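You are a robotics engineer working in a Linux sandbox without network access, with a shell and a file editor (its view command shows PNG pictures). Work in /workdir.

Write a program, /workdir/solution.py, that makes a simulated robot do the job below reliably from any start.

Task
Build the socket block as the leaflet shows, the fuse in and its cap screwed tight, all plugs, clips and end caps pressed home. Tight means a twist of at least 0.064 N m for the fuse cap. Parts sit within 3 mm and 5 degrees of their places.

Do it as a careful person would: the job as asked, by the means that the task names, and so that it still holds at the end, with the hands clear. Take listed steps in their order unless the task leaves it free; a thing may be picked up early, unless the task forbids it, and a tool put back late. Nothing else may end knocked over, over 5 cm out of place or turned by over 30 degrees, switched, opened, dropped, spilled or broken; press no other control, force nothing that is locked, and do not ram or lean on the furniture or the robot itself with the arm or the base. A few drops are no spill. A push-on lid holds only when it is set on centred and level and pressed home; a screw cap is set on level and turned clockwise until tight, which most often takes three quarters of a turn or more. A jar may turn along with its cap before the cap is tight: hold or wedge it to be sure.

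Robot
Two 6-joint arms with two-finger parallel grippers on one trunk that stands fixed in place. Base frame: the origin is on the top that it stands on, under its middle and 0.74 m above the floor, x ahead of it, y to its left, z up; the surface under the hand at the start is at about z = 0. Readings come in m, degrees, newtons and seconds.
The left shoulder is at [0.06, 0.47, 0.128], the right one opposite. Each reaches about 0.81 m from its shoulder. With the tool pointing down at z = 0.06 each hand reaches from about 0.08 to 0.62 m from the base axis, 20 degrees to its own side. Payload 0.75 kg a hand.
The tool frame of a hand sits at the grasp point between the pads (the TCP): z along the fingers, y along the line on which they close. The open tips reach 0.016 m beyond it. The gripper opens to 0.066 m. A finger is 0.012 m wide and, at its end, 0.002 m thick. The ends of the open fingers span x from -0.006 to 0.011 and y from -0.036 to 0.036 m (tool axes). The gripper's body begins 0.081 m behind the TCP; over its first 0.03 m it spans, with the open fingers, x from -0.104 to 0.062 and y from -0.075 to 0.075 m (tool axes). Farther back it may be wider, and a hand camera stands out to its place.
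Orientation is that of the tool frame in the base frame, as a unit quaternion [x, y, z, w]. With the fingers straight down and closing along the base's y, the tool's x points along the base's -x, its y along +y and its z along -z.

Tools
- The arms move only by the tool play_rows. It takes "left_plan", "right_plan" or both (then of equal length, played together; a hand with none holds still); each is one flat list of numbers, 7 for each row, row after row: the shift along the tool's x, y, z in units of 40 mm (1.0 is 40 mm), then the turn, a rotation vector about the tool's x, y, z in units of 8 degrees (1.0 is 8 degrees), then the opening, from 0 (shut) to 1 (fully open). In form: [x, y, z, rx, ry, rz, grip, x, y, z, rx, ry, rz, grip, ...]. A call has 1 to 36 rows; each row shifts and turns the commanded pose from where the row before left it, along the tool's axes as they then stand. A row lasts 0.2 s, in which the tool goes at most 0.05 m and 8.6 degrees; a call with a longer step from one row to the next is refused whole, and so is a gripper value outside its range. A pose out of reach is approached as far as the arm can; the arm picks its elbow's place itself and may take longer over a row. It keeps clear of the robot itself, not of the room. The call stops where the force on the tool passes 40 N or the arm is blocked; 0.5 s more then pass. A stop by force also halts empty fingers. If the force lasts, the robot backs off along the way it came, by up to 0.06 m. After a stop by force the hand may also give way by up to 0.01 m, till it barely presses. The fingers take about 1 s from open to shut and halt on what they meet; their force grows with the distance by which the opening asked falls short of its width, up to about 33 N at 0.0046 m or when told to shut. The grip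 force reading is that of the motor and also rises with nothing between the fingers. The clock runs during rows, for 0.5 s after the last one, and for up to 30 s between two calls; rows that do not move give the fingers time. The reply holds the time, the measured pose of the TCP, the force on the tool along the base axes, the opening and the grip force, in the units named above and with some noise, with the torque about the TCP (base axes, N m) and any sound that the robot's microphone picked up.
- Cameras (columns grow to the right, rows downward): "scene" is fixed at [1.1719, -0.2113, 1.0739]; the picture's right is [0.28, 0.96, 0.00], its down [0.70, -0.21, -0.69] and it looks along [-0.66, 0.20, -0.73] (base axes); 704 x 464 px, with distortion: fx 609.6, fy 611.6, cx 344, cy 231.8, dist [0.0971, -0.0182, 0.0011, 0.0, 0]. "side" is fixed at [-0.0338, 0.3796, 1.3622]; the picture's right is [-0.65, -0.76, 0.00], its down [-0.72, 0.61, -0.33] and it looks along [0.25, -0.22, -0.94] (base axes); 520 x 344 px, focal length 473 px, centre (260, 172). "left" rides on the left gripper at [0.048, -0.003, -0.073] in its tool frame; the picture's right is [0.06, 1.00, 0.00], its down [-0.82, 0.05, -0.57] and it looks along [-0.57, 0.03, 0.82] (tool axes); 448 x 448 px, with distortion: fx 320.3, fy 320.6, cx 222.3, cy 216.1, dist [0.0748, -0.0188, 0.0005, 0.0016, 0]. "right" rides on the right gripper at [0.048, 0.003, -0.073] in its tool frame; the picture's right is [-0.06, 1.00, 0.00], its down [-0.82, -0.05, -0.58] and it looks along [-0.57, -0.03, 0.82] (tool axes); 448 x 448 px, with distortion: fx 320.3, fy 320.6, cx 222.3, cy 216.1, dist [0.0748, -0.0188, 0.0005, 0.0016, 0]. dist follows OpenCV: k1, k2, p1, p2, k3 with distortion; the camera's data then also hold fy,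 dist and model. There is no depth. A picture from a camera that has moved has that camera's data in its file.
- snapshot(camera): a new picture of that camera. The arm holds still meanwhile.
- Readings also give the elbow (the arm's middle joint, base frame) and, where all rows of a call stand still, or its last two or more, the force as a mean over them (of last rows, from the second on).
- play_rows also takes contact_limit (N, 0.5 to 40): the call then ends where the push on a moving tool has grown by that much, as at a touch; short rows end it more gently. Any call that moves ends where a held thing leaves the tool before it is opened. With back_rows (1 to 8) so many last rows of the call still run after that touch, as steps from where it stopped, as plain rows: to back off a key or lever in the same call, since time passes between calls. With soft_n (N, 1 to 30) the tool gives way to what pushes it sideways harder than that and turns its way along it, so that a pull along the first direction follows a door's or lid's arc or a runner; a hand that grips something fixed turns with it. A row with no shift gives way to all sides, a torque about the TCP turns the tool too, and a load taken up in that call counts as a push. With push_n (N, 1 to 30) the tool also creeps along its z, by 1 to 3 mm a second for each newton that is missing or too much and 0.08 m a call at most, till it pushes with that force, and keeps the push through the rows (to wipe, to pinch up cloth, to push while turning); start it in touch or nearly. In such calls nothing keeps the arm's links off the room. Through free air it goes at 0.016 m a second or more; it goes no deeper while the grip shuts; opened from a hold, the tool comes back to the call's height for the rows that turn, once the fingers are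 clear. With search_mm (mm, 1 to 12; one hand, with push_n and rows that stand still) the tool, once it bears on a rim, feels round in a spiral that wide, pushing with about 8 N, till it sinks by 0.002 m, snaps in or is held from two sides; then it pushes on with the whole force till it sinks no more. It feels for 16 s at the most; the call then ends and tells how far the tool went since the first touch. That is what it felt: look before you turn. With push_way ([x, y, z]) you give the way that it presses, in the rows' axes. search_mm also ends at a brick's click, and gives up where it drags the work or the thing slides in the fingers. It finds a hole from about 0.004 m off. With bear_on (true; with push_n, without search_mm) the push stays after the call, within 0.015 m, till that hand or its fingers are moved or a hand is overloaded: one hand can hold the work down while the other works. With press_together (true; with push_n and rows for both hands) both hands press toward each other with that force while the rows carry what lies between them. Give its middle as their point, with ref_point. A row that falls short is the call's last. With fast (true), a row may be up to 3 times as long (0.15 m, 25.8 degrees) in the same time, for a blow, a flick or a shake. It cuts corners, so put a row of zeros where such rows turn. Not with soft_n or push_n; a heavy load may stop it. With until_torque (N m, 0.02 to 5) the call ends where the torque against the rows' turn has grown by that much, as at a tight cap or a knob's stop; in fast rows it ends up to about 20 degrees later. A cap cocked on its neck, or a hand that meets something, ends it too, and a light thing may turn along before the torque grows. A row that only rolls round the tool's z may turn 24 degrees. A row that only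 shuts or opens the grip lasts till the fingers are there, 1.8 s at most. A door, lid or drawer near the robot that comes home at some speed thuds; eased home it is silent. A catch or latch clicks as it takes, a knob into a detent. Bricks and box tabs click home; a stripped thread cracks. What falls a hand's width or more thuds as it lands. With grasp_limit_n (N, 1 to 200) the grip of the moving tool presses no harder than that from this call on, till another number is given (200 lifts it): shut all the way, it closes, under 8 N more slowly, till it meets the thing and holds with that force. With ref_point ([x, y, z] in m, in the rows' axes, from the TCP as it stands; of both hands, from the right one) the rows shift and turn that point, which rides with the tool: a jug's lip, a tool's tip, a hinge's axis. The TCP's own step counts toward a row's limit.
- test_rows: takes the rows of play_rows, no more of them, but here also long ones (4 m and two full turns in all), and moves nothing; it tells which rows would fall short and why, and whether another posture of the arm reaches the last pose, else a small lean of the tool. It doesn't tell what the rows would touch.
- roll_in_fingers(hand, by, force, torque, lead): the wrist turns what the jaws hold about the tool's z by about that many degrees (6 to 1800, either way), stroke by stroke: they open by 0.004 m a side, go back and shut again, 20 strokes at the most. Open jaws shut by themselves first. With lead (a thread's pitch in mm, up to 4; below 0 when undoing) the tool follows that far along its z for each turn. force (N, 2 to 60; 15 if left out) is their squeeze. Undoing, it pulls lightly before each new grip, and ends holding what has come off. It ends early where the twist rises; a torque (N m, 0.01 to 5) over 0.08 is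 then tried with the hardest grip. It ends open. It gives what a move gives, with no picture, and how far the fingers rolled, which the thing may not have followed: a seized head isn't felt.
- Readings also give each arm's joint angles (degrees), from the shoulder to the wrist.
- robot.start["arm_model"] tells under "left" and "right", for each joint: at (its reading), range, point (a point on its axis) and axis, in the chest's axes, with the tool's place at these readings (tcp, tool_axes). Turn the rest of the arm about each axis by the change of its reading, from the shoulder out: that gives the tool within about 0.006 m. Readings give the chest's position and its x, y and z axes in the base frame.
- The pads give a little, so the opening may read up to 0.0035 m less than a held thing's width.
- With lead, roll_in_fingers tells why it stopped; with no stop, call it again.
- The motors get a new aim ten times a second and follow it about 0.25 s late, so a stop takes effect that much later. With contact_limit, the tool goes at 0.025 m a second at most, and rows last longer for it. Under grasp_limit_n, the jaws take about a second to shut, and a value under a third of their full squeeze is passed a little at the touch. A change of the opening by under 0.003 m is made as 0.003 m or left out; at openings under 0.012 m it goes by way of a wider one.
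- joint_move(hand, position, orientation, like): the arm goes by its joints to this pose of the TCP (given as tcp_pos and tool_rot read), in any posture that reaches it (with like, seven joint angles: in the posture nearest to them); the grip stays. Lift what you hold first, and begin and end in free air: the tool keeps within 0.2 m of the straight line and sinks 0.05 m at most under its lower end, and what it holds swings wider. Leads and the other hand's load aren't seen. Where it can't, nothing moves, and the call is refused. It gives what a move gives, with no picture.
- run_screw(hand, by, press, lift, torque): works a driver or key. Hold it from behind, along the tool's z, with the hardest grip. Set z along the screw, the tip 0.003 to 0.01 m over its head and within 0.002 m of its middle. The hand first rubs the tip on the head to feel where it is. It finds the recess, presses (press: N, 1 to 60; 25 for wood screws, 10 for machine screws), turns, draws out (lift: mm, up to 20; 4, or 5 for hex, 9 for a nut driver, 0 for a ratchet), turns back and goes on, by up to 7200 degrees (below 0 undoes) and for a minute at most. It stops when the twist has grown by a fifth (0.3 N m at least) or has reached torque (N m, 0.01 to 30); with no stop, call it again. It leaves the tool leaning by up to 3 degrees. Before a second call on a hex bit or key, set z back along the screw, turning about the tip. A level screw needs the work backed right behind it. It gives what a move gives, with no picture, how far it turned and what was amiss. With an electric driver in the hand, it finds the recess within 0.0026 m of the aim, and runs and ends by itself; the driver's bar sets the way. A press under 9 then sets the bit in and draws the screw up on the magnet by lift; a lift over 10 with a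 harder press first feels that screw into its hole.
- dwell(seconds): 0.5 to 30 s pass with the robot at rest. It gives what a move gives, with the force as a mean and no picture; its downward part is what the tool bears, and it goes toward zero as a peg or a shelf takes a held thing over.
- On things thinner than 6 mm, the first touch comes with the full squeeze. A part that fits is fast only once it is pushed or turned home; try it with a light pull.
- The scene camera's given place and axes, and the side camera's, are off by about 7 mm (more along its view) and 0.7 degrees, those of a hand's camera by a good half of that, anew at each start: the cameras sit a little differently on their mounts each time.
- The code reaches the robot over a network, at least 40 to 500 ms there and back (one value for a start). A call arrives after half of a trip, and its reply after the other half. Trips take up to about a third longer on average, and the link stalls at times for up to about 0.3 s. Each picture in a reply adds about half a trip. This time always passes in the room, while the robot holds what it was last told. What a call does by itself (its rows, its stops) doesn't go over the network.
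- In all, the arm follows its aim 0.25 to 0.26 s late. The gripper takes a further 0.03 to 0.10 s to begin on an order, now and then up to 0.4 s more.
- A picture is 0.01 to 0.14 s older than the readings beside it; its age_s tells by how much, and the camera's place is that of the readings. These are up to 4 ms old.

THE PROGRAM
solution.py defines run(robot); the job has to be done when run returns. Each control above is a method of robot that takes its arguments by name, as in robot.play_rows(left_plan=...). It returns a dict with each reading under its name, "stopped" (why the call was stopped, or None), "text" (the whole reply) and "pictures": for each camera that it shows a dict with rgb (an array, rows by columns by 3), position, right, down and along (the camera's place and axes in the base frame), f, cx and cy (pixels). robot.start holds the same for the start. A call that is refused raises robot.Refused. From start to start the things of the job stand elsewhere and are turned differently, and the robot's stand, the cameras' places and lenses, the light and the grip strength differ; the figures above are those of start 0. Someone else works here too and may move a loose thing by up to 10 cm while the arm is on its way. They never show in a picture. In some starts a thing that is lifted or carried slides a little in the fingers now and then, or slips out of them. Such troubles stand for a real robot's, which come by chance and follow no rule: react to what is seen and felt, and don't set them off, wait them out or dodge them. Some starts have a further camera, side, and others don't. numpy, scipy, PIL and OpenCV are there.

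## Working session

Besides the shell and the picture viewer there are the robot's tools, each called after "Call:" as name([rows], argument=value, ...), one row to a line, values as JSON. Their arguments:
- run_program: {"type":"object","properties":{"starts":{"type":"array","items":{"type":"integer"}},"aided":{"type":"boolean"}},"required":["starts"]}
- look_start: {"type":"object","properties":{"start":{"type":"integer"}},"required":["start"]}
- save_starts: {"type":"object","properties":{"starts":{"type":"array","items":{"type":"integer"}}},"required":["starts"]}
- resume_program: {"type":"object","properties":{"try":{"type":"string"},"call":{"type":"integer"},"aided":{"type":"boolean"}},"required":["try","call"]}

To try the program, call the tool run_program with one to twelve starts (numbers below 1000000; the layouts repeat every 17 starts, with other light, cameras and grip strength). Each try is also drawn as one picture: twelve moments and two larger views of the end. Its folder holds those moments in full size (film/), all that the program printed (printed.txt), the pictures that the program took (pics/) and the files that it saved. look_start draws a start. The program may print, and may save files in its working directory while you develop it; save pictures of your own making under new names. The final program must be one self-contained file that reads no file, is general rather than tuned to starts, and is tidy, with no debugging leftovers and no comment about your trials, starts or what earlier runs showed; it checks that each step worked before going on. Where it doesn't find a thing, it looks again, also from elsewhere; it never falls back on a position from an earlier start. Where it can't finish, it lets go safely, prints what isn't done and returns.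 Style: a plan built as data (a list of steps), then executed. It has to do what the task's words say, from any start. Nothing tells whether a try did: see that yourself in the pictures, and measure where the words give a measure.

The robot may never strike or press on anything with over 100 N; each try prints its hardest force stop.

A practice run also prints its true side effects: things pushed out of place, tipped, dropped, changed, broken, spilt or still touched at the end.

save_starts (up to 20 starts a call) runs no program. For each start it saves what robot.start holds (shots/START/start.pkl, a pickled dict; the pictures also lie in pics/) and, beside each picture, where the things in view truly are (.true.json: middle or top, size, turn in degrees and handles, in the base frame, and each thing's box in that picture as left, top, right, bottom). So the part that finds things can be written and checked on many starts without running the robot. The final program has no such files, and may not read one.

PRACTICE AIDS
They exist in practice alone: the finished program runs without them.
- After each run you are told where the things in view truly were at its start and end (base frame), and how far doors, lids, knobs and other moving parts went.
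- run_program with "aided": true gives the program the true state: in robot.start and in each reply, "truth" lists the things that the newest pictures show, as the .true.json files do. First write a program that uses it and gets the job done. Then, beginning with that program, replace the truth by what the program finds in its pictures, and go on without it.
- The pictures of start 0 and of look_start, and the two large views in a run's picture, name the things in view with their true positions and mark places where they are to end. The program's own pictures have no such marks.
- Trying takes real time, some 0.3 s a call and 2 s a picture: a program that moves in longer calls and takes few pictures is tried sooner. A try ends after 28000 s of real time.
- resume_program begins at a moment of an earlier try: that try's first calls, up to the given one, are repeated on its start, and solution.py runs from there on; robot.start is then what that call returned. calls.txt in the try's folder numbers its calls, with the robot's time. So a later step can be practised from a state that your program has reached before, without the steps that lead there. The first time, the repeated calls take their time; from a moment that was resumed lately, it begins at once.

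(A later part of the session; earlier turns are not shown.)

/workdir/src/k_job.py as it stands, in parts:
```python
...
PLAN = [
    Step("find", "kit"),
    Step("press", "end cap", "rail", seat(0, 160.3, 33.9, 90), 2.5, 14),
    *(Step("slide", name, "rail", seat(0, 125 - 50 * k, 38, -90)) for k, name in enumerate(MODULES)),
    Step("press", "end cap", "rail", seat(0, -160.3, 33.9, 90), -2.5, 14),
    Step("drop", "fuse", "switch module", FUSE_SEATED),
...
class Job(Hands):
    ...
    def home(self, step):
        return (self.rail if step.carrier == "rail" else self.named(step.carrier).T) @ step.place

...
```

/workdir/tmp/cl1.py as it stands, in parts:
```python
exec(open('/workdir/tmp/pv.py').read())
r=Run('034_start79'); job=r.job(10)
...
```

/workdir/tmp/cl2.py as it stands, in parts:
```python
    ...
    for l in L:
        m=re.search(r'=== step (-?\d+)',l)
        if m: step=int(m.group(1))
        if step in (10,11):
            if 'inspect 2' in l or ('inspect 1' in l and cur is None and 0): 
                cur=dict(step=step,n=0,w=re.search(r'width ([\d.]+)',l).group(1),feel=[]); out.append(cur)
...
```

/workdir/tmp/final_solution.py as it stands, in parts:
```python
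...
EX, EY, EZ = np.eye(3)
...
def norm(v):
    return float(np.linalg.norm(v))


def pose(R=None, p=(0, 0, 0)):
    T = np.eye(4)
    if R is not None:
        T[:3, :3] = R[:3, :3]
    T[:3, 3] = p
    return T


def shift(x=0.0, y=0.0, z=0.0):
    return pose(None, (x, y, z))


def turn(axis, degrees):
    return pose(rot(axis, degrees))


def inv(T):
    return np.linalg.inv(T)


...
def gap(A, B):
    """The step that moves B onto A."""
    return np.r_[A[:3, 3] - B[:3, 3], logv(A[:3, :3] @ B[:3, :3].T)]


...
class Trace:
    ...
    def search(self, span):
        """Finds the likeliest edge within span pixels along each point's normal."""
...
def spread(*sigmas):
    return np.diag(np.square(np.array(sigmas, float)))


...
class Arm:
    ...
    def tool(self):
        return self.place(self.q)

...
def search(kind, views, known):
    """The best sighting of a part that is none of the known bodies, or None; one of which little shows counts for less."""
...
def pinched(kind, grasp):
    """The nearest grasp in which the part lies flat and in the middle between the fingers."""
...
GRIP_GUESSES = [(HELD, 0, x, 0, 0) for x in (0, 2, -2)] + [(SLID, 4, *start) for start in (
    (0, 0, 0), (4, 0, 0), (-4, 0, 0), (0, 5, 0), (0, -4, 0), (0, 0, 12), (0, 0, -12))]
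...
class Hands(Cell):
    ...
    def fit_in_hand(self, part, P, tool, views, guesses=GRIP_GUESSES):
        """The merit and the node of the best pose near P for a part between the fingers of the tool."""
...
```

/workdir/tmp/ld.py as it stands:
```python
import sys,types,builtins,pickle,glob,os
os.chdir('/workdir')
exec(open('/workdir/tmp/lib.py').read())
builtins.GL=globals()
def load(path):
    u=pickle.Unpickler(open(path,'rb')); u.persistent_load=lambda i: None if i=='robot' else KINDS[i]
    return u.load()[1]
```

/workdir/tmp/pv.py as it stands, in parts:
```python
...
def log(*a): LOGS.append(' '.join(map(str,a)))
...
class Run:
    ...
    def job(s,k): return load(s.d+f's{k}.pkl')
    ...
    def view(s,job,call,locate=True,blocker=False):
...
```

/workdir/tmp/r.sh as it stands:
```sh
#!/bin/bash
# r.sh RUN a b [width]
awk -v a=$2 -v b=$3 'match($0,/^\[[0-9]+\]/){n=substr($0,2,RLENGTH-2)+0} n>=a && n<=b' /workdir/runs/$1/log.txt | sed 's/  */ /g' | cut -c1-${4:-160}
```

View /workdir/tmp/a.png

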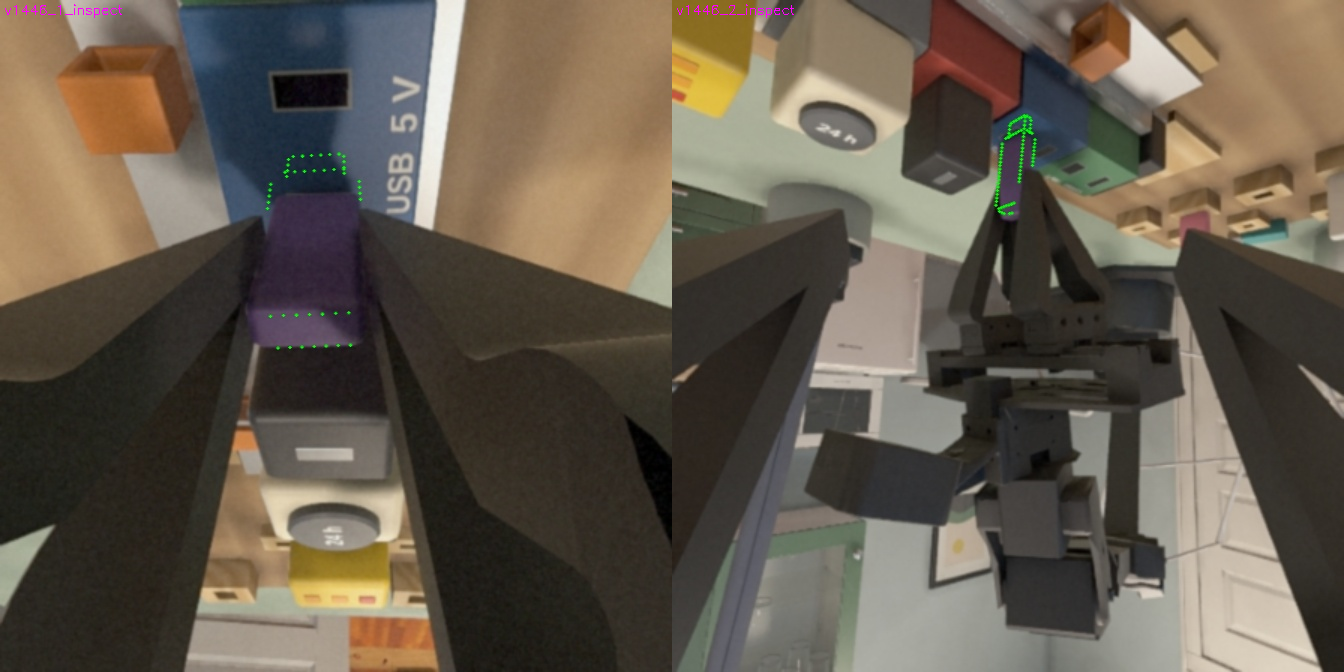

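```bash
cd /workdir; export OMP_NUM_THREADS=1; cat > tmp/cl3.py <<'EOF'
exec(open('/workdir/tmp/pv.py').read())
ROLLED=spread(1.2,0.8,1.0,4,1.2,0.4)
for d in sorted(glob.glob('runs/03[34]_*'))[int(sys.argv[1])::2]:
    name=d.split('/')[-1]
    r=Run(name); step=None; ev=[]
    for l in r.log:
        m=re.search(r'=== step (-?\d+)',l)
        if m: step=int(m.group(1))
        if 'inspect 2' in l: ev.append((step,int(l[1:l.index(']')])))
    out=[]
    for step,c in ev:
        try: job=r.job(step-1)
        except Exception: continue
        st=PLAN[step+1]; part=next(p for p in job.parts if p.name==st.part and not p.placed); part.T=None
        side=max(k for k in r.pics if k<c)
        s=r.view(job,side,blocker=True); v=r.view(job,c); arm=v.arm; tool=v.pose@inv(arm.mount)
        P=shift(z=part.kind.tip+st.clear)@job.home(st)
        m0,n0=max((job.fit_in_hand(part,Q,tool,[v,s]) for Q in (P,P@turn(EZ,180))),key=lambda p:p[0])
        # level roll in the tool frame
        g=pinched(part.kind,inv(n0.T)@tool); P=tool@inv(g)
        m1,n1=job.fit_in_hand(part,P,tool,[v,s],GRIP_GUESSES[:1])
        m2,n2=job.fit_in_hand(part,P,tool,[v,s],[(ROLLED,0.01,0,0,0)])
        e=gap(inv(tool)@n2.T,inv(tool)@P)
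        if m2-m1>1.5 or abs(e[3])>2: print(name,c,part.name,f'gain {m2-m1:.1f} share {n1.share:.2f}->{n2.share:.2f}',e.round(1),flush=True)
EOF
(python3 tmp/cl3.py 0 > tmp/o0.txt 2>&1 & python3 tmp/cl3.py 1 > tmp/o1.txt 2>&1; wait); cat tmp/o0.txt tmp/o1.txt | sed 's/  */ /g'
```

```text
033_start69 1191 plug timer gain 2.8 share 0.70->0.71 [-0. -0.3 0.1 0.5 0. 0.1]
033_start69 1319 purple stick gain 9.9 share 0.50->0.73 [-2.4 0.2 0.5 2. -0.1 0. ]
033_start71 105 end cap gain 1.6 share 0.88->0.84 [-0. -0.2 0.1 -0.8 -0.1 0.2]
033_start75 1155 purple stick gain 2.0 share 0.83->0.87 [ 0.2 -0.2 0. -0.5 0.7 0. ]
034_start77 1169 plug timer gain 3.6 share 0.69->0.71 [ 0.1 0.2 -0.1 -0.9 -0.1 0. ]
034_start79 791 fuse cap gain 2.0 share 0.83->0.86 [-0. 0.2 0.1 0.9 0.1 -0. ]
034_start79 1038 clip gain 13.0 share 0.61->0.87 [-0.3 1. -0.2 -7.2 0.3 0. ]
034_start79 1126 clip gain 9.1 share 0.73->0.92 [-0.1 0.9 0.2 -7. 0.3 0. ]
034_start79 1231 clip gain 14.2 share 0.60->0.86 [-0.3 1.2 -0.6 -8.6 -0.2 0.1]
034_start79 1346 clip gain 9.6 share 0.66->0.87 [-0.1 1.2 0.7 -7.2 -1. 0.1]
034_start81 721 fuse gain 7.7 share 0.53->0.80 [-1.8 -0.1 -0.8 0. -0.4 -0. ]
034_start81 828 fuse cap gain -3.9 share 0.92->0.88 [-0.3 0.1 0.4 2.7 1.6 0. ]
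034_start81 1429 purple stick gain 1.6 share 0.85->0.89 [ 0.3 0.2 -0.3 -2.3 -0.2 -0. ]
034_start81 1446 purple stick gain 15.2 share 0.25->0.39 [-1.7 2.4 -0.1 -0.8 -0.5 -0. ]
034_start81 1547 purple stick gain 1.6 share 0.83->0.82 [-0.3 -0.2 0.8 -1. 0.3 -0. ]
033_start70 102 end cap gain 3.1 share 0.80->0.82 [-0.1 -0.1 -0.3 1.6 0.8 -0.3]
033_start70 1103 outlet tester gain 7.9 share 0.77->0.85 [-0. 0.3 -0.1 -2.5 0.1 0.1]
033_start70 1407 pink stick gain 1.7 share 0.86->0.87 [ 0.2 0. -0.4 0.8 -0.4 -0. ]
033_start72 107 end cap gain 4.1 share 0.77->0.82 [ 0. 0.1 -0.1 2.5 -0. 0.3]
033_start76 748 fuse cap gain 4.1 share 0.76->0.82 [0. 0.3 0.1 1.2 0.4 0. ]
033_start76 1102 plug timer gain 3.1 share 0.69->0.71 [-0.2 -0. 1.3 0.8 -0.2 0.1]
033_start76 1419 white stick gain 2.2 share 0.86->0.89 [-0. 0.1 0.1 -1.4 0.1 -0.2]
034_start78 717 fuse cap gain 0.4 share 0.80->0.79 [ 0.1 -0.3 0.1 -3. 0.3 -0. ]
034_start78 1112 plug timer gain 3.3 share 0.75->0.77 [ 0.3 -0.3 -0.3 1.7 0. -0.1]
034_start78 1427 white stick gain 3.0 share 0.83->0.87 [ 0.1 0.1 -0.1 0.9 -0.3 0. ]
034_start80 107 end cap gain 3.9 share 0.81->0.84 [ 0.1 0.3 -0. -2.1 -0.3 -0.2]
034_start80 836 fuse cap gain 3.9 share 0.84->0.89 [-0. 0.1 0.1 1.6 0. 0. ]
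034_start80 977 clip gain 1.5 share 0.87->0.89 [-0.1 0.3 0.1 -1.4 -0.1 -0. ]
034_start80 1141 outlet tester gain 2.3 share 0.86->0.88 [ 0. 0.2 -0. 1.3 -0.1 0. ]
034_start80 1241 plug timer gain 3.6 share 0.70->0.72 [-1.1 -0.2 1.4 0.4 -0.2 0.1]
034_start80 1421 pink stick gain 2.1 share 0.92->0.92 [ 0.2 -0.1 -0.3 -0.5 -0.2 0.1]
034_start82 1081 plug timer gain 4.6 share 0.79->0.81 [-0. -0.1 0.1 0.9 0. -0.4]
034_start84 1034 outlet tester gain 6.4 share 0.79->0.83 [ 0. 0.2 0.1 -1.9 -0.2 -0.1]
```

```bash
cd /workdir; tmp/r.sh 034_start84 1040 1062 170; echo ...; tmp/r.sh 034_start84 1183 1225 170; grep -a "HEARD\|MEND\|STOPPED\|=== step" runs/034_start84/log.txt | sed 's/  */ /g' | tr '\n' ';' | cut -c1-2500
```

```text
[1040] feel 0 [-0.23 -0.32 0.28 -0.19 -0.02 0.04] [1.8, -1.8, 4.3]
[1041] feel 2 [ 0.38 -0.45 -1.36 -0.08 -0.14 0.01] [1.1, -3.4, 5.2]
[1042] feel 4 [ 0.15 -0.47 -3.63 -0.1 -0.25 -0.04] [2.0, -6.3, 5.6]
[1043] feel 7 [ 0.11 -0.65 -6.83 0.01 -0.12 -0.08] [3.1, -6.7, 7.8]
[1044] push 10 [-0.13 -0.13 12.27 0.23 -0.26 -0.08] [-0.47 -3.5 6.3 ] [0. 0.] bend 77
[1045] push 13 [-0.18 -0.15 10.66 0.44 -0.38 -0.21] [-0.55 -6.3 10.2 ] [0. 0.] bend 77
[1046] push 17 [-0.44 -0.09 7.78 0.65 -0.61 -0.49] [-3.29 -2.02 11.6 ] [0. 0.] bend 78
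[1047] push 17 [-0.35 -0.09 7.48 0.65 -0.61 -0.5 ] [-1.06 -5.21 13.4 ] [0. 0.] bend 78
[1048] push 20 [-0.22 0.29 6.24 0.75 -0.72 -0.52] [-1.85 -6.71 17.9 ] [0. 0.] bend 78
[1049] HEARD pop
[1049] push 23 [-0.03 0.97 2.89 1.39 -1.34 -0.69] [ 0.57 -9.7 17. ] [0. 0.] bend 78
[1050] HEARD snap
[1050] push 23 [ 0.01 1.35 -0.26 1.18 -0.95 -0.63] [ 3.77 -9.17 21.4 ] [0. 0.] bend 79
[1051] pressed outlet tester {'snap': 1, 'pop': 1} [ 0.37 1.2 0.08 1.17 -1.07 -0.63]
[1052] HEARD snap
[1059] measure outlet tester [-0.22 0.2 0.45 -0.03 0.62 0.52] edges 0.92/98 at [ 0.03 76.5 79.33] -0.5 rail [-0.68 0.84 0.03]
[1059] RESULT outlet tester True [ 0.16 1.39 0.53 1.14 -0.44 -0.11]
[1059] saved s12 {'snap': 6, 'pop': 1}
[1059] === step 13 plug timer t 1811.8
...
[1185] inspect 2 plug timer [ 0.13 -0.01 -0.79 -5.99 -0.11 -179.8 ] share 0.74 of 249 lead 2 width 41.0 <cam 0.87/368 ok 1.0> <cam 0.81/184 ok 0.7>
[1185] measure grey outlet [ 0.14 0.15 -0.08 0.03 -0.01 -0.04] edges 0.83/105 at [ 0.75 25.51 37.65] -90.5 rail [-1.54 0.89 -0.07]
[1185] plan plug timer [('fit', 'left', 2)]
[1191] inspect 2 plug timer [-0.05 -0.27 0.62 0.11 -0.02 0.03] share 0.76 of 223 lead 3 width 41.0 <cam 0.80/373 ok 1.2> <cam 0.86/216 ok 1.2>
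[1191] measure grey outlet [-0.12 -1.05 0.32 -0.08 -0.06 -0.37] edges 0.75/102 at [ 0.11 24.4 37.97] -90.8 rail [-1.04 0.95 -0.15]
[1197] hover [0. 0.] [ 0.36 0.23 1.12 -0.04 -0.07 -0.04]
[1198] feel 0 [-0.36 -0.44 0.17 -0.04 0.09 -0.05] [0.4, 0.1, 4.8]
[1199] feel 2 [ 0.74 1.03 -0.82 0.36 -0.17 -0.13] [3.4, -4.6, 3.0]
[1200] feel 4 [ 0.68 1.74 -4.02 0.27 -0.23 -0.21] [4.0, -6.9, 4.1]
[1201] feel 7 [ 0.42 1.14 -6.72 0.58 -0.25 -0.23] [-1.6, 0.7, 7.3]
[1202] push 10 [-0.1 1.63 9.54 0.74 -0.23 -0.29] [-2. -0.01 4.2 ] [0. 0.] bend 68
[1203] push 10 [-0.61 -1.11 8.81 -0.01 -0.28 -0.11] [2.37 3.72 8.5 ] [0. 0.] bend 69
[1204] push 13 [ 0.73 3.1 7.6 1.29 -0.5 -0.29] [-10.96 -6.08 7.5 ] [0. 0.] bend 69
[1205] HEARD pop
[1205] push 17 [-1.88 -3.59 6.4 -0.43 -0.02 0.16] [14.89 14.81 16.4 ] [0. 0.] bend 69
[1206] pressed plug timer {'pop': 1} [-0.93 -2.25 6.34 -0.36 -0.11 0.33]
[1208] inspect 2 plug timer [ 0.3 -0.19 0.08 -0.27 2.32 -0.02] share 0.79 of 213 lead 3 width 41.0 <cam 0.76/334 ok 0.9> <cam 0.86/202 ok 0.8>
[1208] seen [-1.11 -3.13 6.27 1.82 -0.37 0.32]
[1216] measure plug timer [ 0.49 0.45 -0.05 0.25 -0.02 0.03] edges 0.85/186 at [-0.72 21.72 81.3 ] -0.5 rail [-0.77 0.97 -0.04]
[1216] RESULT plug timer False [-0.62 -2.68 6.22 2.07 -0.4 0.35]
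[1220] measure grey outlet [-0.92 -1.2 -0.01 0.06 -0.03 0.59] edges 0.65/103 at [-1.02 23.21 37.97] -90.3 rail [-0.74 0.94 0.04]
[1224] measure plug timer [ 0.94 1.29 0.19 0.05 0. -0.51] edges 0.86/186 at [-0.67 21.82 81.48] -0.4 rail [-0.78 0.91 -0.01]
[1224] RESULT plug timer False [ 0.35 -1.4 6.41 2.13 -0.38 -0.16]
[1224] direct 0.010556499 left
[0] === step -1 kit t 0.0;[51] === step 0 end cap t 85.2;[113] HEARD snap;[122] === step 1 switch module t 225.5;[199] === step 2 white outlet t 351.6;[290] === step 3 grey outlet t 501.4;[353] === step 4 red outlet t 602.0;[429] === step 5 charger module t 723.1;[473] === step 6 data module t 793.8;[548] === step 7 end cap t 908.0;[589] HEARD snap;[598] === step 8 fuse t 990.7;[672] === step 9 fuse cap t 1129.3;[822] === step 10 clip t 1408.0;[864] HEARD snap;[873] === step 11 clip t 1508.7;[964] HEARD snap;[973] === step 12 outlet tester t 1656.9;[1049] HEARD pop;[1050] HEARD snap;[1052] HEARD snap;[1059] === step 13 plug timer t 1811.8;[1205] HEARD pop;[1236] HEARD snap;[1244] MEND plug timer True {'snap': 7, 'pop': 2};[1248] MEND end cap True {'snap': 7, 'pop': 2};[1253] MEND end cap True {'snap': 7, 'pop': 2};[1258] MEND outlet tester True {'snap': 7, 'pop': 2};[1262] MEND clip True {'snap': 7, 'pop': 2};[1267] MEND clip True {'snap': 7, 'pop': 2};[1273] MEND plug timer False {'snap': 7, 'pop': 2};[1298] MEND end cap False {'snap': 7, 'pop': 2};[1339] STOPPED right stopped in row 6 (right hand): the force on the tool passed its limit at 40 N (the readings are from after the stop); the commanded pose is now the measured one;[1346] MEND end cap False {'snap': 7, 'pop': 2};[1396] MEND outlet tester False {'snap': 7, 'pop': 2};[1419] MEND clip False {'snap': 7, 'pop': 2};[1443] MEND clip False {'snap': 7, 'pop': 2};[1456] HEARD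 pop;[1457] HEARD snap;[1465] === step 14 phone charger t 2560.8;[1549] HEARD snap;[1566] === step 15 purple stick t 2780.4;[1599] HEARD snap;[1608] === step 16 pink stick t 2864.2;[1639] HEARD snap;[1648] === step 17 teal stick t 2945.3;[1710] HEARD snap;[1719] === step 18 white stick t 3077.2;[1754] HEARD snap;
```

```bash
cd /workdir; cat > tmp/pu.py <<'EOF'
import re,glob,sys,numpy as np
tot=0
for f in sorted(glob.glob('/workdir/runs/%s_*/log.txt'%sys.argv[1])):
    seq=[];step=None
    for l in open(f,errors='ignore'):
        m=re.search(r'=== step (-?\d+) (.*) t',l)
        if m: step=m.group(2)
        m=re.search(r'push (\d+) \[([^\]]*)\]',l)
        if m:
            v=np.array(m.group(2).split(),float); seq.append(f"{m.group(1)}:({v[0]:.1f},{v[1]:.1f},{v[2]:.0f})"); big=max(locals().get('big',0) if len(seq)>1 else 0,np.hypot(v[0],v[1]))
        if 'HEARD pop' in l: seq.append('POP'); big=9
        if 'pressed' in l and seq:
            tot+=1
            if big>float(sys.argv[2]): print(f.split('/')[-2][:3]+f.split('/')[-2][9:],step,' '.join(seq), 'snap' if 'snap' in l else '')
            seq=[];big=0
print(tot)
EOF
python3 tmp/pu.py '03[2-4]' 1.9
```

```text
03262 clip POP POP 10:(0.1,0.0,1) 10:(0.1,0.1,1) 13:(0.1,0.1,1) 17:(0.5,-0.3,0) snap
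03263 end cap POP 10:(0.0,0.1,2) 13:(0.0,0.1,1) snap
03264 end cap POP 10:(0.0,-0.0,3) 13:(0.2,0.2,0) snap
03266 end cap POP 10:(-0.0,0.2,2) 10:(0.2,0.2,0) snap
03266 clip POP 10:(0.2,0.1,1) snap
03267 outlet tester 10:(0.3,0.7,9) 10:(-0.0,0.5,7) 13:(-0.0,0.5,7) 17:(-0.1,0.2,6) 20:(-0.2,0.2,6) POP 23:(-0.3,0.6,3) 23:(-0.0,0.7,0) snap
03268 plug timer 10:(-0.1,0.2,11) 13:(0.1,-0.1,8) 13:(0.0,-0.0,6) 13:(0.0,0.1,5) 17:(-0.0,0.5,5) 20:(-0.0,0.5,4) 23:(-0.0,2.1,0) snap
03369 end cap POP 10:(0.2,0.4,0) snap
03369 clip POP POP 10:(-0.2,-0.2,2) 13:(0.1,-0.2,1) snap
03371 end cap POP 10:(0.4,0.4,1) snap
03371 outlet tester 10:(0.3,0.2,9) 13:(-0.0,0.1,6) 13:(0.1,0.1,6) 17:(-0.1,0.6,4) 20:(-0.1,0.6,4) 23:(-0.8,0.6,0) POP snap
03374 purple stick 10:(0.0,-0.1,5) 13:(-0.0,-0.7,5) POP 17:(0.1,-2.1,1) snap
03375 clip POP 10:(-0.2,-0.0,2) 10:(-0.2,-0.0,2) 13:(-0.3,0.0,1) 17:(-1.0,0.1,1) 20:(-0.4,0.2,0) snap
03375 plug timer 10:(-0.2,-0.1,9) 10:(-0.2,-0.2,7) 10:(-0.2,-0.1,7) 13:(-0.2,-0.2,6) 17:(-0.2,-0.2,6) 20:(-0.3,-0.3,6) 23:(-0.3,0.3,4) 27:(1.4,-1.5,-0) snap
03376 plug timer 10:(0.4,-0.2,9) 10:(0.1,-0.0,7) 10:(0.2,-0.1,6) 13:(0.3,0.1,5) 17:(-0.0,0.0,3) 20:(-0.2,-0.2,2) 23:(-0.0,-2.2,-0) snap
03481 purple stick 10:(-0.0,-0.4,5) 13:(-0.2,-0.4,5) 17:(-0.3,-0.4,5) 20:(-0.6,-0.7,4) 23:(-1.0,-4.1,0) 
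03484 outlet tester 10:(-0.1,-0.1,12) 13:(-0.2,-0.1,11) 17:(-0.4,-0.1,8) 17:(-0.3,-0.1,7) 20:(-0.2,0.3,6) POP 23:(-0.0,1.0,3) 23:(0.0,1.4,-0) snap
03484 plug timer 10:(-0.1,1.6,10) 10:(-0.6,-1.1,9) 13:(0.7,3.1,8) POP 17:(-1.9,-3.6,6) 
03484 plug timer POP 10:(-0.5,0.3,0) 13:(-0.4,0.2,0) 
269
```

```bash
cd /workdir; cat tmp/dev.py; cat tmp/x_b.py; ls runs/034_start84 | grep -v "jpg\|pkl"; sed -n 1203,1212p runs/034_start84/calls.txt | cut -c1-200; grep -a HEARD runs/0[23]*/log.txt | awk '{$1="";print}' | sort | uniq -c
```

```text
# ---- development helpers (not part of the final program)
import pickle,time,os,sys,io
np.set_printoptions(precision=2,suppress=True,linewidth=170)
LOG=open('log.txt','w'); CALLS=[0]; TRACE=[]
def log(*a): print(f'[{CALLS[0]}]',*a,file=LOG,flush=True)
class Spy:
    def __init__(s,r): s.r=r; s.start=r.start; s.Refused=r.Refused
    def __getattr__(s,n):
        f=getattr(s.r,n)
        def g(**k):
            CALLS[0]+=1; out=f(**k); s.last=out
            return out
        return g
_take=Arm.take
_hear=Arm.hear
def hear(self,reply):
    _hear(self,reply)
    if reply.get('heard') and self.index==0: log('HEARD',reply['heard'])
Arm.hear=hear
def take(self,reply):
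  try: return _take(self,reply)
  finally:
    TRACE.append(dict(call=CALLS[0],hand=self.hand,q=self.q,other=self.partner.q,centre=self.centre,slack=self.slack,t=reply['time'],F=reply[self.hand+'_ft_force'],M=reply[self.hand+'_moment'],w=self.width,g=reply[self.hand+'_gripper_force'],stopped=reply.get('stopped')))
Arm.take=take
_send=Arm.send
def send(self,commands,**k):
    out=_send(self,commands,**k); TRACE[-1]['cmd']=self.chain.inverse(self.command); return out
Arm.send=send
class P(pickle.Pickler):
    def persistent_id(s,o):
        if isinstance(o,Spy): return 'robot'
        if isinstance(o,Kind): return [k for k,v in KINDS.items() if v is o][0]
    def reducer_override(s,o):
        if isinstance(o,type) and globals().get(o.__name__) is o and o.__module__==Arm.__module__: return eval,('__import__("builtins").GL["%s"]'%o.__name__,)
        return NotImplemented
import builtins; builtins.GL=globals()
def save(obj,name):
    with open(name+'.pkl','wb') as f: P(f).dump((CALLS[0],obj))
    return name
def load(path,robot):
    u=pickle.Unpickler(open(path,'rb')); u.persistent_load=lambda i: robot if i=='robot' else KINDS[i]
    CALLS[0],obj=u.load(); return obj

N=[0]
def note(**k): TRACE[-1].update(k)
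def shots(name,views,bodies=()):
    for view in views:
        im=cv2.resize(np.uint8(255*(np.clip(view.image,0,255)/255)**0.7)[:,:,::-1],None,fx=1.5,fy=1.5)
        for sh,T in bodies:
            for p in Trace(view,view.pose,sh,T).pixels: cv2.circle(im,tuple(int(x) for x in np.round(((p+0.5)*1.5-0.5)*4)),4,(0,255,0),-1,cv2.LINE_AA,2)
        cv2.imwrite(f'v{CALLS[0]:04d}_{N[0]%10}_{name}.jpg',im); N[0]+=1
Sighting.__repr__=lambda s:f'<fill {s.fill:.2f} edges {s.edges:.2f}/{s.node.expected:.0f} q {s.quality:.2f} lead {np.min(getattr(s,"leads",[0,0])[1:],initial=99):.0f}>'
Node.__repr__=lambda s:f'<cam {s.share:.2f}/{s.expected:.0f} {"ok" if getattr(s,"trusted",0) else "UNTRUSTED"} {getattr(s,"surprise",0):.1f}>'
def guarded(f):
    def run(robot):
        import traceback
        try: f(Spy(robot))
        except BaseException: log(traceback.format_exc()); raise
        finally: pickle.dump(TRACE,open('trace.pkl','wb')); log('end; robot time',TRACE[-1]['t'] if TRACE else 0,'cpu',round(time.process_time()))
    return run

def truth(job,*names):
    for t in job.robot.last.get('truth') or []:
        if any(n==t.get('name') for n in names): log('   TRUTH',{k:v for k,v in t.items() if k not in ('box','size','size_m')})
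def steps(job,ks):
    import traceback
    done=[]
    for k in ks:
        step=PLAN[k]
        log('=== step',k,step.part,'t',TRACE[-1]['t'],time.strftime('%H:%M:%S'))
        try:
            trouble=job.perform(step)
            if not trouble: done.append(step); job.mend(done)
        except Exception:
            log(traceback.format_exc()); trouble='crash'
        save(job,f's{k}')
        if trouble:
            log('FAILED',step.part,trouble)
            if step.action=='slide': break
            try:
                job.recover()
                for a in job.arms:
                    if a.held: job.set_aside(a)
            except Exception:
                log(traceback.format_exc()); break
    return done
def begin(robot):
    job=Job(robot); log('base',job.calibration.base[:3,3]); job.find_loose()
    for p in job.parts: log('found',p.name,None if p.T is None else p.T[:3,3])
    save(job,'s_'); return job
run=guarded(run)
calls.txt
film
film.png
log.txt
pics
printed.txt
solution.py
1203 1999.6 s play_rows
1204 2000.6 s play_rows
1205 2001.7 s play_rows
1206 2002.5 s play_rows
1207 2002.6 s snapshot
1208 2002.8 s snapshot
1209 2004.6 s play_rows
1210 2006.2 s play_rows
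1211 2009.4 s play_rows
1212 2010.2 s joint_move
     82  HEARD pop
      5  HEARD pop, snap
    790  HEARD snap
     12  HEARD snap, pop
      1  HEARD snap, snap
      1  HEARD thud
```

```bash
cd /workdir; grep -a "saved s18" runs/02[6-9]_*/log.txt runs/03*/log.txt | sed 's/runs.//; s/_start/ /; s/.log.txt.*s18//' | tr -d "'{}" | awk '{s=$4+0; p=$6+0; printf "%s-%s:%d/%d ", $1,$2,s-p,p}'; echo; tmp/r.sh 034_start84 1224 1300 150 | grep -av "measure"; tmp/r.sh 034_start84 1298 1346 150 | grep -av "measure"
```

```text
027-29:11/3 027-30:11/3 027-31:11/0 027-32:11/1 027-33:11/1 027-34:11/1 027-35:11/3 027-36:10/2 029-37:11/0 029-38:11/1 029-39:11/2 029-40:11/2 029-41:11/1 029-42:11/1 029-43:11/1 029-44:11/0 030-45:11/0 030-46:11/0 030-47:11/2 030-48:11/2 030-49:11/0 030-50:11/2 030-51:11/4 030-52:11/2 031-53:11/2 031-54:11/3 031-55:11/0 031-56:11/2 031-58:11/0 031-59:11/6 031-60:11/0 032-61:11/1 032-62:11/2 032-63:11/1 032-64:11/1 032-65:11/1 032-66:11/2 032-67:11/1 032-68:11/0 033-69:11/3 033-70:11/1 033-71:11/2 033-72:11/0 033-73:11/0 033-74:11/1 033-75:11/1 033-76:11/0 034-77:11/0 034-78:11/1 034-79:11/0 034-80:11/0 034-82:11/0 034-83:11/0 034-84:10/3 
[1224] RESULT plug timer False [ 0.35 -1.4 6.41 2.13 -0.38 -0.16]
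[1224] direct 0.010556499 left
[1226] before grasp plug timer [ 0.21 -0.05 0.07 0.02 -0.07 0.13] <fill 0.19 edges 0.86/133 q 1.91 lead 0> <cam 0.81/452 ok 1.4>
[1229] at grasp plug timer [ 0.66 -0.27 -0.22 -0.16 -0.33 -0.05] sweep 7.0 width 56.0
[1230] closed 41.0 of 42.2 [ 0.15 -0.52 1.09 -0.14 -0.01 -0. ]
[1231] push 10 [-0.07 0.78 5.1 0.77 -0.73 -0.37] [ 3.16 -8.08 15.6 ] [0. 0.] bend 67
[1232] push 13 [-0.02 0.78 4.55 0.6 -0.71 -0.31] [ 4.06 -7.67 17.4 ] [0. 0.] bend 67
[1233] push 17 [-0.2 0.85 4.09 0.6 -0.87 -0.41] [-0.4 -0.5 18.5] [0. 0.] bend 67
[1234] push 20 [-0.28 0.82 3.94 0.58 -1.03 -0.51] [ 2.76 -8.68 24.1 ] [0. 0.] bend 67
[1235] push 23 [ 0.04 1.43 2.67 0.89 -1.52 -1.02] [-6.22 2.95 18.1 ] [0. 0.] bend 67
[1236] HEARD snap
[1236] push 27 [-0.1 1.25 -0.23 0.96 -1.44 -0.81] [ 0.18 2.1 21.7 ] [0. 0.] bend 67
[1237] pressed again plug timer [ 0.4 -1.45 6.48 2.15 -0.44 -0.02] [ 0.45 -0.26 0.32 1.12 -1.62 -0.96]
[1244] RESULT plug timer True [ 0.39 0.09 -0.01 0.19 -0.71 -0.9 ]
[1244] MEND plug timer True {'snap': 7, 'pop': 2}
[1248] RESULT plug timer True [ 0.47 0.14 0.33 0.27 -0.55 -0.78]
[1248] MEND end cap True {'snap': 7, 'pop': 2}
[1253] RESULT end cap True [ 0.32 0.11 1.28 -0.43 0.36 -0.36]
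[1253] MEND end cap True {'snap': 7, 'pop': 2}
[1258] RESULT end cap True [-0.32 -1.13 1.54 -0.36 -0.77 -0.08]
[1258] MEND outlet tester True {'snap': 7, 'pop': 2}
[1262] RESULT outlet tester True [ 0.19 1.19 0.68 0.88 -0.39 0.1 ]
[1262] MEND clip True {'snap': 7, 'pop': 2}
[1267] RESULT clip True [ 0.13 0.15 1.03 0.47 -0.82 -0.28]
[1267] MEND clip True {'snap': 7, 'pop': 2}
[1273] RESULT clip True [ 0.07 -0.07 0.93 -0.5 -1.23 -0.92]
[1273] MEND plug timer False {'snap': 7, 'pop': 2}
[1277] RESULT plug timer False [ 0.49 0.07 0.34 0.3 -0.55 -0.88]
[1277] direct 0.008909753 left
[1279] before grasp plug timer [0.19 0.01 0.17 0. 0.1 0.12] <fill 0.14 edges 0.85/133 q 1.85 lead 0> <cam 0.79/448 ok 0.7>
[1285] at grasp plug timer [-0.06 -0.77 0.63 -0.3 0.04 -0.21] sweep 7.0 width 56.0
[1286] closed 41.0 of 42.2 [-0.24 -0.56 -1.31 -0.06 0.1 0.02]
[1287] push 10 [ 0.22 0.6 -0.45 0.46 -0.57 -0.55] [ 2.36 -8.18 9.2 ] [0. 0.] bend 67
[1288] push 13 [ 0.07 0.69 -0.6 0.21 -0.63 -0.58] [-2. 0.39 11.1 ] [0. 0.] bend 68
[1289] push 17 [ 0.08 0.66 -0.66 0.19 -0.8 -0.51] [ 5.67 -10.16 18.5 ] [0. 0.] bend 68
[1290] push 20 [-0.05 0.73 -0.76 0.35 -0.97 -0.59] [ 3.79 -11.97 20.5 ] [0. 0.] bend 68
[1291] pressed again plug timer [ 0.93 0.07 0.51 0.3 -0.55 -0.78] [ 0.71 0.87 -0.1 0.34 -1.14 -0.75]
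[1298] RESULT plug timer False [ 0.46 1.11 0.23 0.13 -0.78 -0.57]
[1298] MEND end cap False {'snap': 7, 'pop': 2}
[1298] RESULT plug timer False [ 0.46 1.11 0.23 0.13 -0.78 -0.57]
[1298] MEND end cap False {'snap': 7, 'pop': 2}
[1303] RESULT end cap False [ 0.41 -0.04 1.3 -1.32 0.17 -0.28]
[1303] direct 1.1493496 right
[1306] before grasp end cap [-0.11 0.07 -0.15 -0.05 -0.03 -0.22] <fill 0.72 edges 0.50/69 q 1.73 lead 0> <cam 0.80/334 ok 0.5>
[1310] at grasp end cap [-0.26 -0.32 0.05 -0.09 -0.07 0.27] sweep 4.199999999942396 width 66.0
[1311] closed 57.0 of 57.6 [ 0.15 -0.31 0.57 -0. 0.01 0.19]
[1312] push 10 [ 0. -0.21 1.07 -0.4 0.11 -0.56] [ 4.55 6.93 16.9 ] [0. 0.] bend 83
[1313] push 13 [-0.05 -0.31 1.02 0.09 0.1 -0.57] [ 6.44 7.95 19.1 ] [0. 0.] bend 83
[1314] push 17 [-0.05 -0.31 1.12 0.09 0.1 -0.57] [ 5.36 4.94 18.6 ] [0. 0.] bend 83
[1315] push 20 [-0.15 -0.31 1.02 0.09 0.1 -0.41] [ 7.63 9.46 22.5 ] [0. 0.] bend 83
[1316] pressed again end cap [ 0.15 0.04 1.15 -1.37 0.14 -0.69] [ 0.13 0.09 1.01 0.09 0.1 -0.41]
[1323] RESULT end cap False [ 0.39 0.54 2.28 -0.34 0.11 -0.14]
[1331] tamp end cap right [-0.05 -0.17 0.05 0.09 0.24 0.17]
[1332] push 10 [-0. -0.1 2.33 0.09 0.24 0.17] [ 3.09 0.82 14.3 ] [0. 0.] bend 82
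[1333] push 13 [-0. -0.11 2.32 0.09 0.13 0.06] [ 4.48 2.73 18.1 ] [0. 0.] bend 82
[1334] push 17 [ 0.01 -0.11 2.34 0.2 0.13 -0.06] [ 4.48 2.13 19.6 ] [0. 0.] bend 82
[1335] push 20 [-0.09 -0.11 2.33 0.2 0.13 -0.06] [ 4.39 1.33 20.7 ] [0. 0.] bend 82
[1336] push 23 [-0.07 -0.1 2.26 0.32 0.23 0.05] [ 9.14 7.77 26.4 ] [0. 0.] bend 82
[1337] push 27 [-0.14 -0.2 2.3 0.66 0.23 -0.19] [ 5.77 3.84 27.6 ] [0. 0.] bend 82
[1338] push 30 [-0.34 -0.3 2.3 0.66 0.23 0.04] [ 5.49 1.04 27.3 ] [0. 0.] bend 82
[1339] STOPPED right stopped in row 6 (right hand): the force on the tool passed its limit at 40 N (the readings are from after the stop); the command
[1346] RESULT end cap False [ 0.19 -0.48 0.15 -0.22 1.11 -0.88]
[1346] MEND end cap False {'snap': 7, 'pop': 2}
```

```bash
cd /workdir; for r in 034_start83 034_start84 033_start69 034_start81 034_start77; do echo == $r; awk '/=== step 9/{p=1} /=== step 13/{p=0} p' runs/$r/log.txt | grep -a "measure\|inspect 2\|pressed\|=== step" | sed 's/  */ /g' | sed 's/\[[^]]*\] edges.*rail/rail/' | cut -c1-110 | awk '/step 11/{q=1} /step 10/{z=1} z' | head -12; done
```

```text
== 034_start83
[845] === step 10 clip t 1506.1
[875] inspect 2 clip [ 1.52 -0.05 -0.2 -0.01 -0.07 0.02] share 0.90 of 68 lead 12 width 16.7 <cam 0.92/160 ok 
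[886] pressed clip {'snap': 1} [ 0.08 0.41 0.97 -0.21 -0.08 0.24]
[894] measure clip rail [-0.28 0.58 -0.08]
[894] === step 11 clip t 1599.7
[948] inspect 2 clip [ 0.57 -0.11 -1.32 0.02 0.77 -0.04] share 0.90 of 64 lead 20 width 16.7 <cam 0.97/173 ok 
[972] pressed clip {'snap': 1} [ 0.12 -2. 0.98 -0.08 0.04 -0.02]
[980] measure clip rail [-0.44 0.62 -0.21]
[980] === step 12 outlet tester t 1744.8
[985] measure white outlet rail [-0.12 0.39 -0.06]
[1004] inspect 2 outlet tester [-0.4 0.16 -0.53 -0.09 -0.26 0.06] share 0.86 of 134 lead 20 width 31.0 <cam 0.
[1004] measure white outlet rail [ 0.17 0.38 -0.06]
== 034_start84
[822] === step 10 clip t 1408.0
[854] inspect 2 clip [ 1.12 0.09 0.18 -0.04 -0.75 0.04] share 0.85 of 65 lead 13 width 17.0 <cam 0.91/165 ok 0
[865] pressed clip {'snap': 1} [ 0.58 -0.1 0.48 0.3 -0.92 -0.98]
[873] measure clip rail [-0.72 0.9 0.07]
[873] === step 11 clip t 1508.7
[927] inspect 2 clip [-0.03 -0.04 0.06 0.01 0.48 -0.04] share 0.87 of 64 lead 20 width 16.8 <cam 0.97/176 ok 0
[965] pressed clip {'snap': 1} [ 0.05 -1.61 0.9 0.41 -0.2 -0.09]
[973] measure clip rail [-0.84 0.78 0.06]
[973] === step 12 outlet tester t 1656.9
[978] measure white outlet rail [-0.6 0.74 0.04]
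[1034] inspect 2 outlet tester [ 2. -0.1 -1.09 -0.25 -0.39 0.01] share 0.82 of 119 lead 20 width 31.0 <cam 0.6
[1034] measure white outlet rail [-0.67 0.61 0. ]
== 033_start69
[868] === step 10 clip t 1696.4
[926] inspect 2 clip [-0.94 -0.01 -0.94 -0.01 -0.69 0.05] share 0.87 of 65 lead 20 width 16.8 <cam 0.94/141 ok
[935] pressed clip {'snap': 1} [-0.38 0.3 1.06 -0.23 0.06 0.24]
[943] measure clip rail [-0.62 0.73 -0.02]
[943] === step 11 clip t 1852.8
[1004] inspect 2 clip [-0.12 -0.01 2.86 -0.04 1.26 0.02] share 0.89 of 64 lead 20 width 16.8 <cam 0.97/178 ok 
[1044] pressed clip {'snap': 1} [ 0.08 1.56 0.45 0.08 -0.03 -0.08]
[1052] measure clip rail [-0.36 0.67 -0.08]
[1052] === step 12 outlet tester t 2032.7
[1057] measure white outlet rail [-0.36 0.44 -0.01]
[1110] inspect 2 outlet tester [-0.43 0.21 -0.56 0.18 -0.32 0.04] share 0.87 of 130 lead 20 width 30.9 <cam 0.
[1110] measure white outlet rail [-0.39 0.63 -0.11]
== 034_start81
[942] === step 10 clip t 1623.6
[972] inspect 2 clip [ 1.92 -0.02 -0.31 -0. 0.21 -0.07] share 0.88 of 78 lead 13 width 17.0 <cam 0.88/196 ok 1
[985] pressed clip {'snap': 1} [-0.59 0.35 0.85 -0.64 0.01 0.4 ]
[993] measure clip rail [-0.88 0.33 0.02]
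[993] === step 11 clip t 1720.5
[1046] inspect 2 clip [ 1.66 -0.05 0.15 -0.03 0.37 0.09] share 0.90 of 76 lead 20 width 17.0 <cam 0.96/180 ok 
[1115] inspect 2 clip [-0.32 -0.02 0.04 0.04 0.34 0.01] share 0.90 of 75 lead 11 width 17.0 <cam 0.96/271 ok 1
[1130] pressed clip {'snap': 1} [ 2.27 -0.31 0.33 -0.69 0.81 0.34]
[1138] measure clip rail [-1.01 0.76 0.05]
[1138] === step 12 outlet tester t 1927.0
[1142] measure white outlet rail [-0.48 0.72 0.05]
[1201] inspect 2 outlet tester [ 4.12 0.12 4.98 -0.14 1.99 0.02] share 0.86 of 136 lead 20 width 30.9 <cam 0.7
== 034_start77
[878] === step 10 clip t 1516.8
[913] inspect 2 clip [-0.85 0.13 -1.34 -0.07 -0.57 0.04] share 0.87 of 62 lead 20 width 17.0 <cam 0.90/140 ok 
[925] pressed clip {'snap': 1} [-0.28 0.59 0.37 -0.04 0.13 -0.12]
[933] measure clip rail [-0.27 0.58 -0.11]
[933] === step 11 clip t 1619.0
[984] inspect 2 clip [-0.26 0.12 0.08 -0.05 0.01 0.11] share 0.88 of 64 lead 13 width 17.1 <cam 0.95/277 ok 0.
[1007] pressed clip {'snap': 1} [ 1.6 -0.3 0.86 -0.04 -0.01 -0.44]
[1015] measure clip rail [-0.3 0.58 -0.22]
[1015] === step 12 outlet tester t 1740.9
[1020] measure white outlet rail [-0.24 0.69 -0.27]
[1080] inspect 2 outlet tester [-0.88 0.29 -0.81 -0.13 -0.76 0.13] share 0.88 of 116 lead 20 width 31.0 <cam 0
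[1080] measure white outlet rail [ 0.08 0.56 -0.25]
```

```bash
cd /workdir; cat > tmp/sr.py <<'EOF'
import numpy as np,cv2
M=np.stack(np.meshgrid(np.arange(-4,4.1,0.2),np.arange(-4,4.1,0.2),indexing='ij'),-1); R2=(M**2).sum(-1)
def sim(prior,k,s,cap,sig):
    rng=np.random.default_rng(0); ns=[]
    for _ in range(400):
        e=rng.normal(0,sig,2); c=prior.copy()
        for n in range(1,11):
            b=np.unravel_index(cv2.GaussianBlur(c,(0,0),3).argmax(),c.shape); p=M[b]+rng.normal(0,0.55,2)
            if np.linalg.norm(p-e)<cap: break
            c*=1-k*np.exp(-0.5*((M-p)**2).sum(-1)/s**2)
        else: n=20
        ns.append(n)
    ns=np.array(ns); return f'{ns.mean():.1f}/{(ns==20).mean():.2f}'
for name,prior,k,s in (('now',np.exp(-.5*R2/.64),.85,.6),('s1.1',np.exp(-.5*R2/1.2),.9,.7),('t',(1+R2/2)**-2.5,.9,.7),('t2',(1+R2/2)**-2.5,.95,.8),('t3',(1+R2/2)**-2,.95,.8),('s1.2',np.exp(-.5*R2/1.44),.95,.8)):
    print(name,[sim(prior,k,s,cap,sig) for cap in (0.7,1.3) for sig in (0.5,1.0,1.6)])
EOF
python3 tmp/sr.py
```

```text
now ['3.0/0.03', '9.0/0.31', '13.6/0.58', '1.3/0.00', '3.4/0.07', '8.9/0.34']
s1.1 ['4.1/0.09', '8.1/0.27', '11.9/0.47', '1.3/0.00', '2.8/0.03', '7.3/0.24']
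t ['3.4/0.05', '8.6/0.28', '12.5/0.52', '1.3/0.00', '3.2/0.04', '7.8/0.27']
t2 ['3.7/0.07', '8.4/0.28', '13.5/0.58', '1.3/0.00', '3.1/0.04', '7.5/0.24']
t3 ['4.4/0.12', '9.0/0.32', '12.6/0.53', '1.3/0.00', '2.6/0.01', '6.7/0.20']
s1.2 ['5.2/0.16', '8.7/0.29', '12.9/0.54', '1.3/0.00', '2.8/0.03', '6.8/0.20']
```

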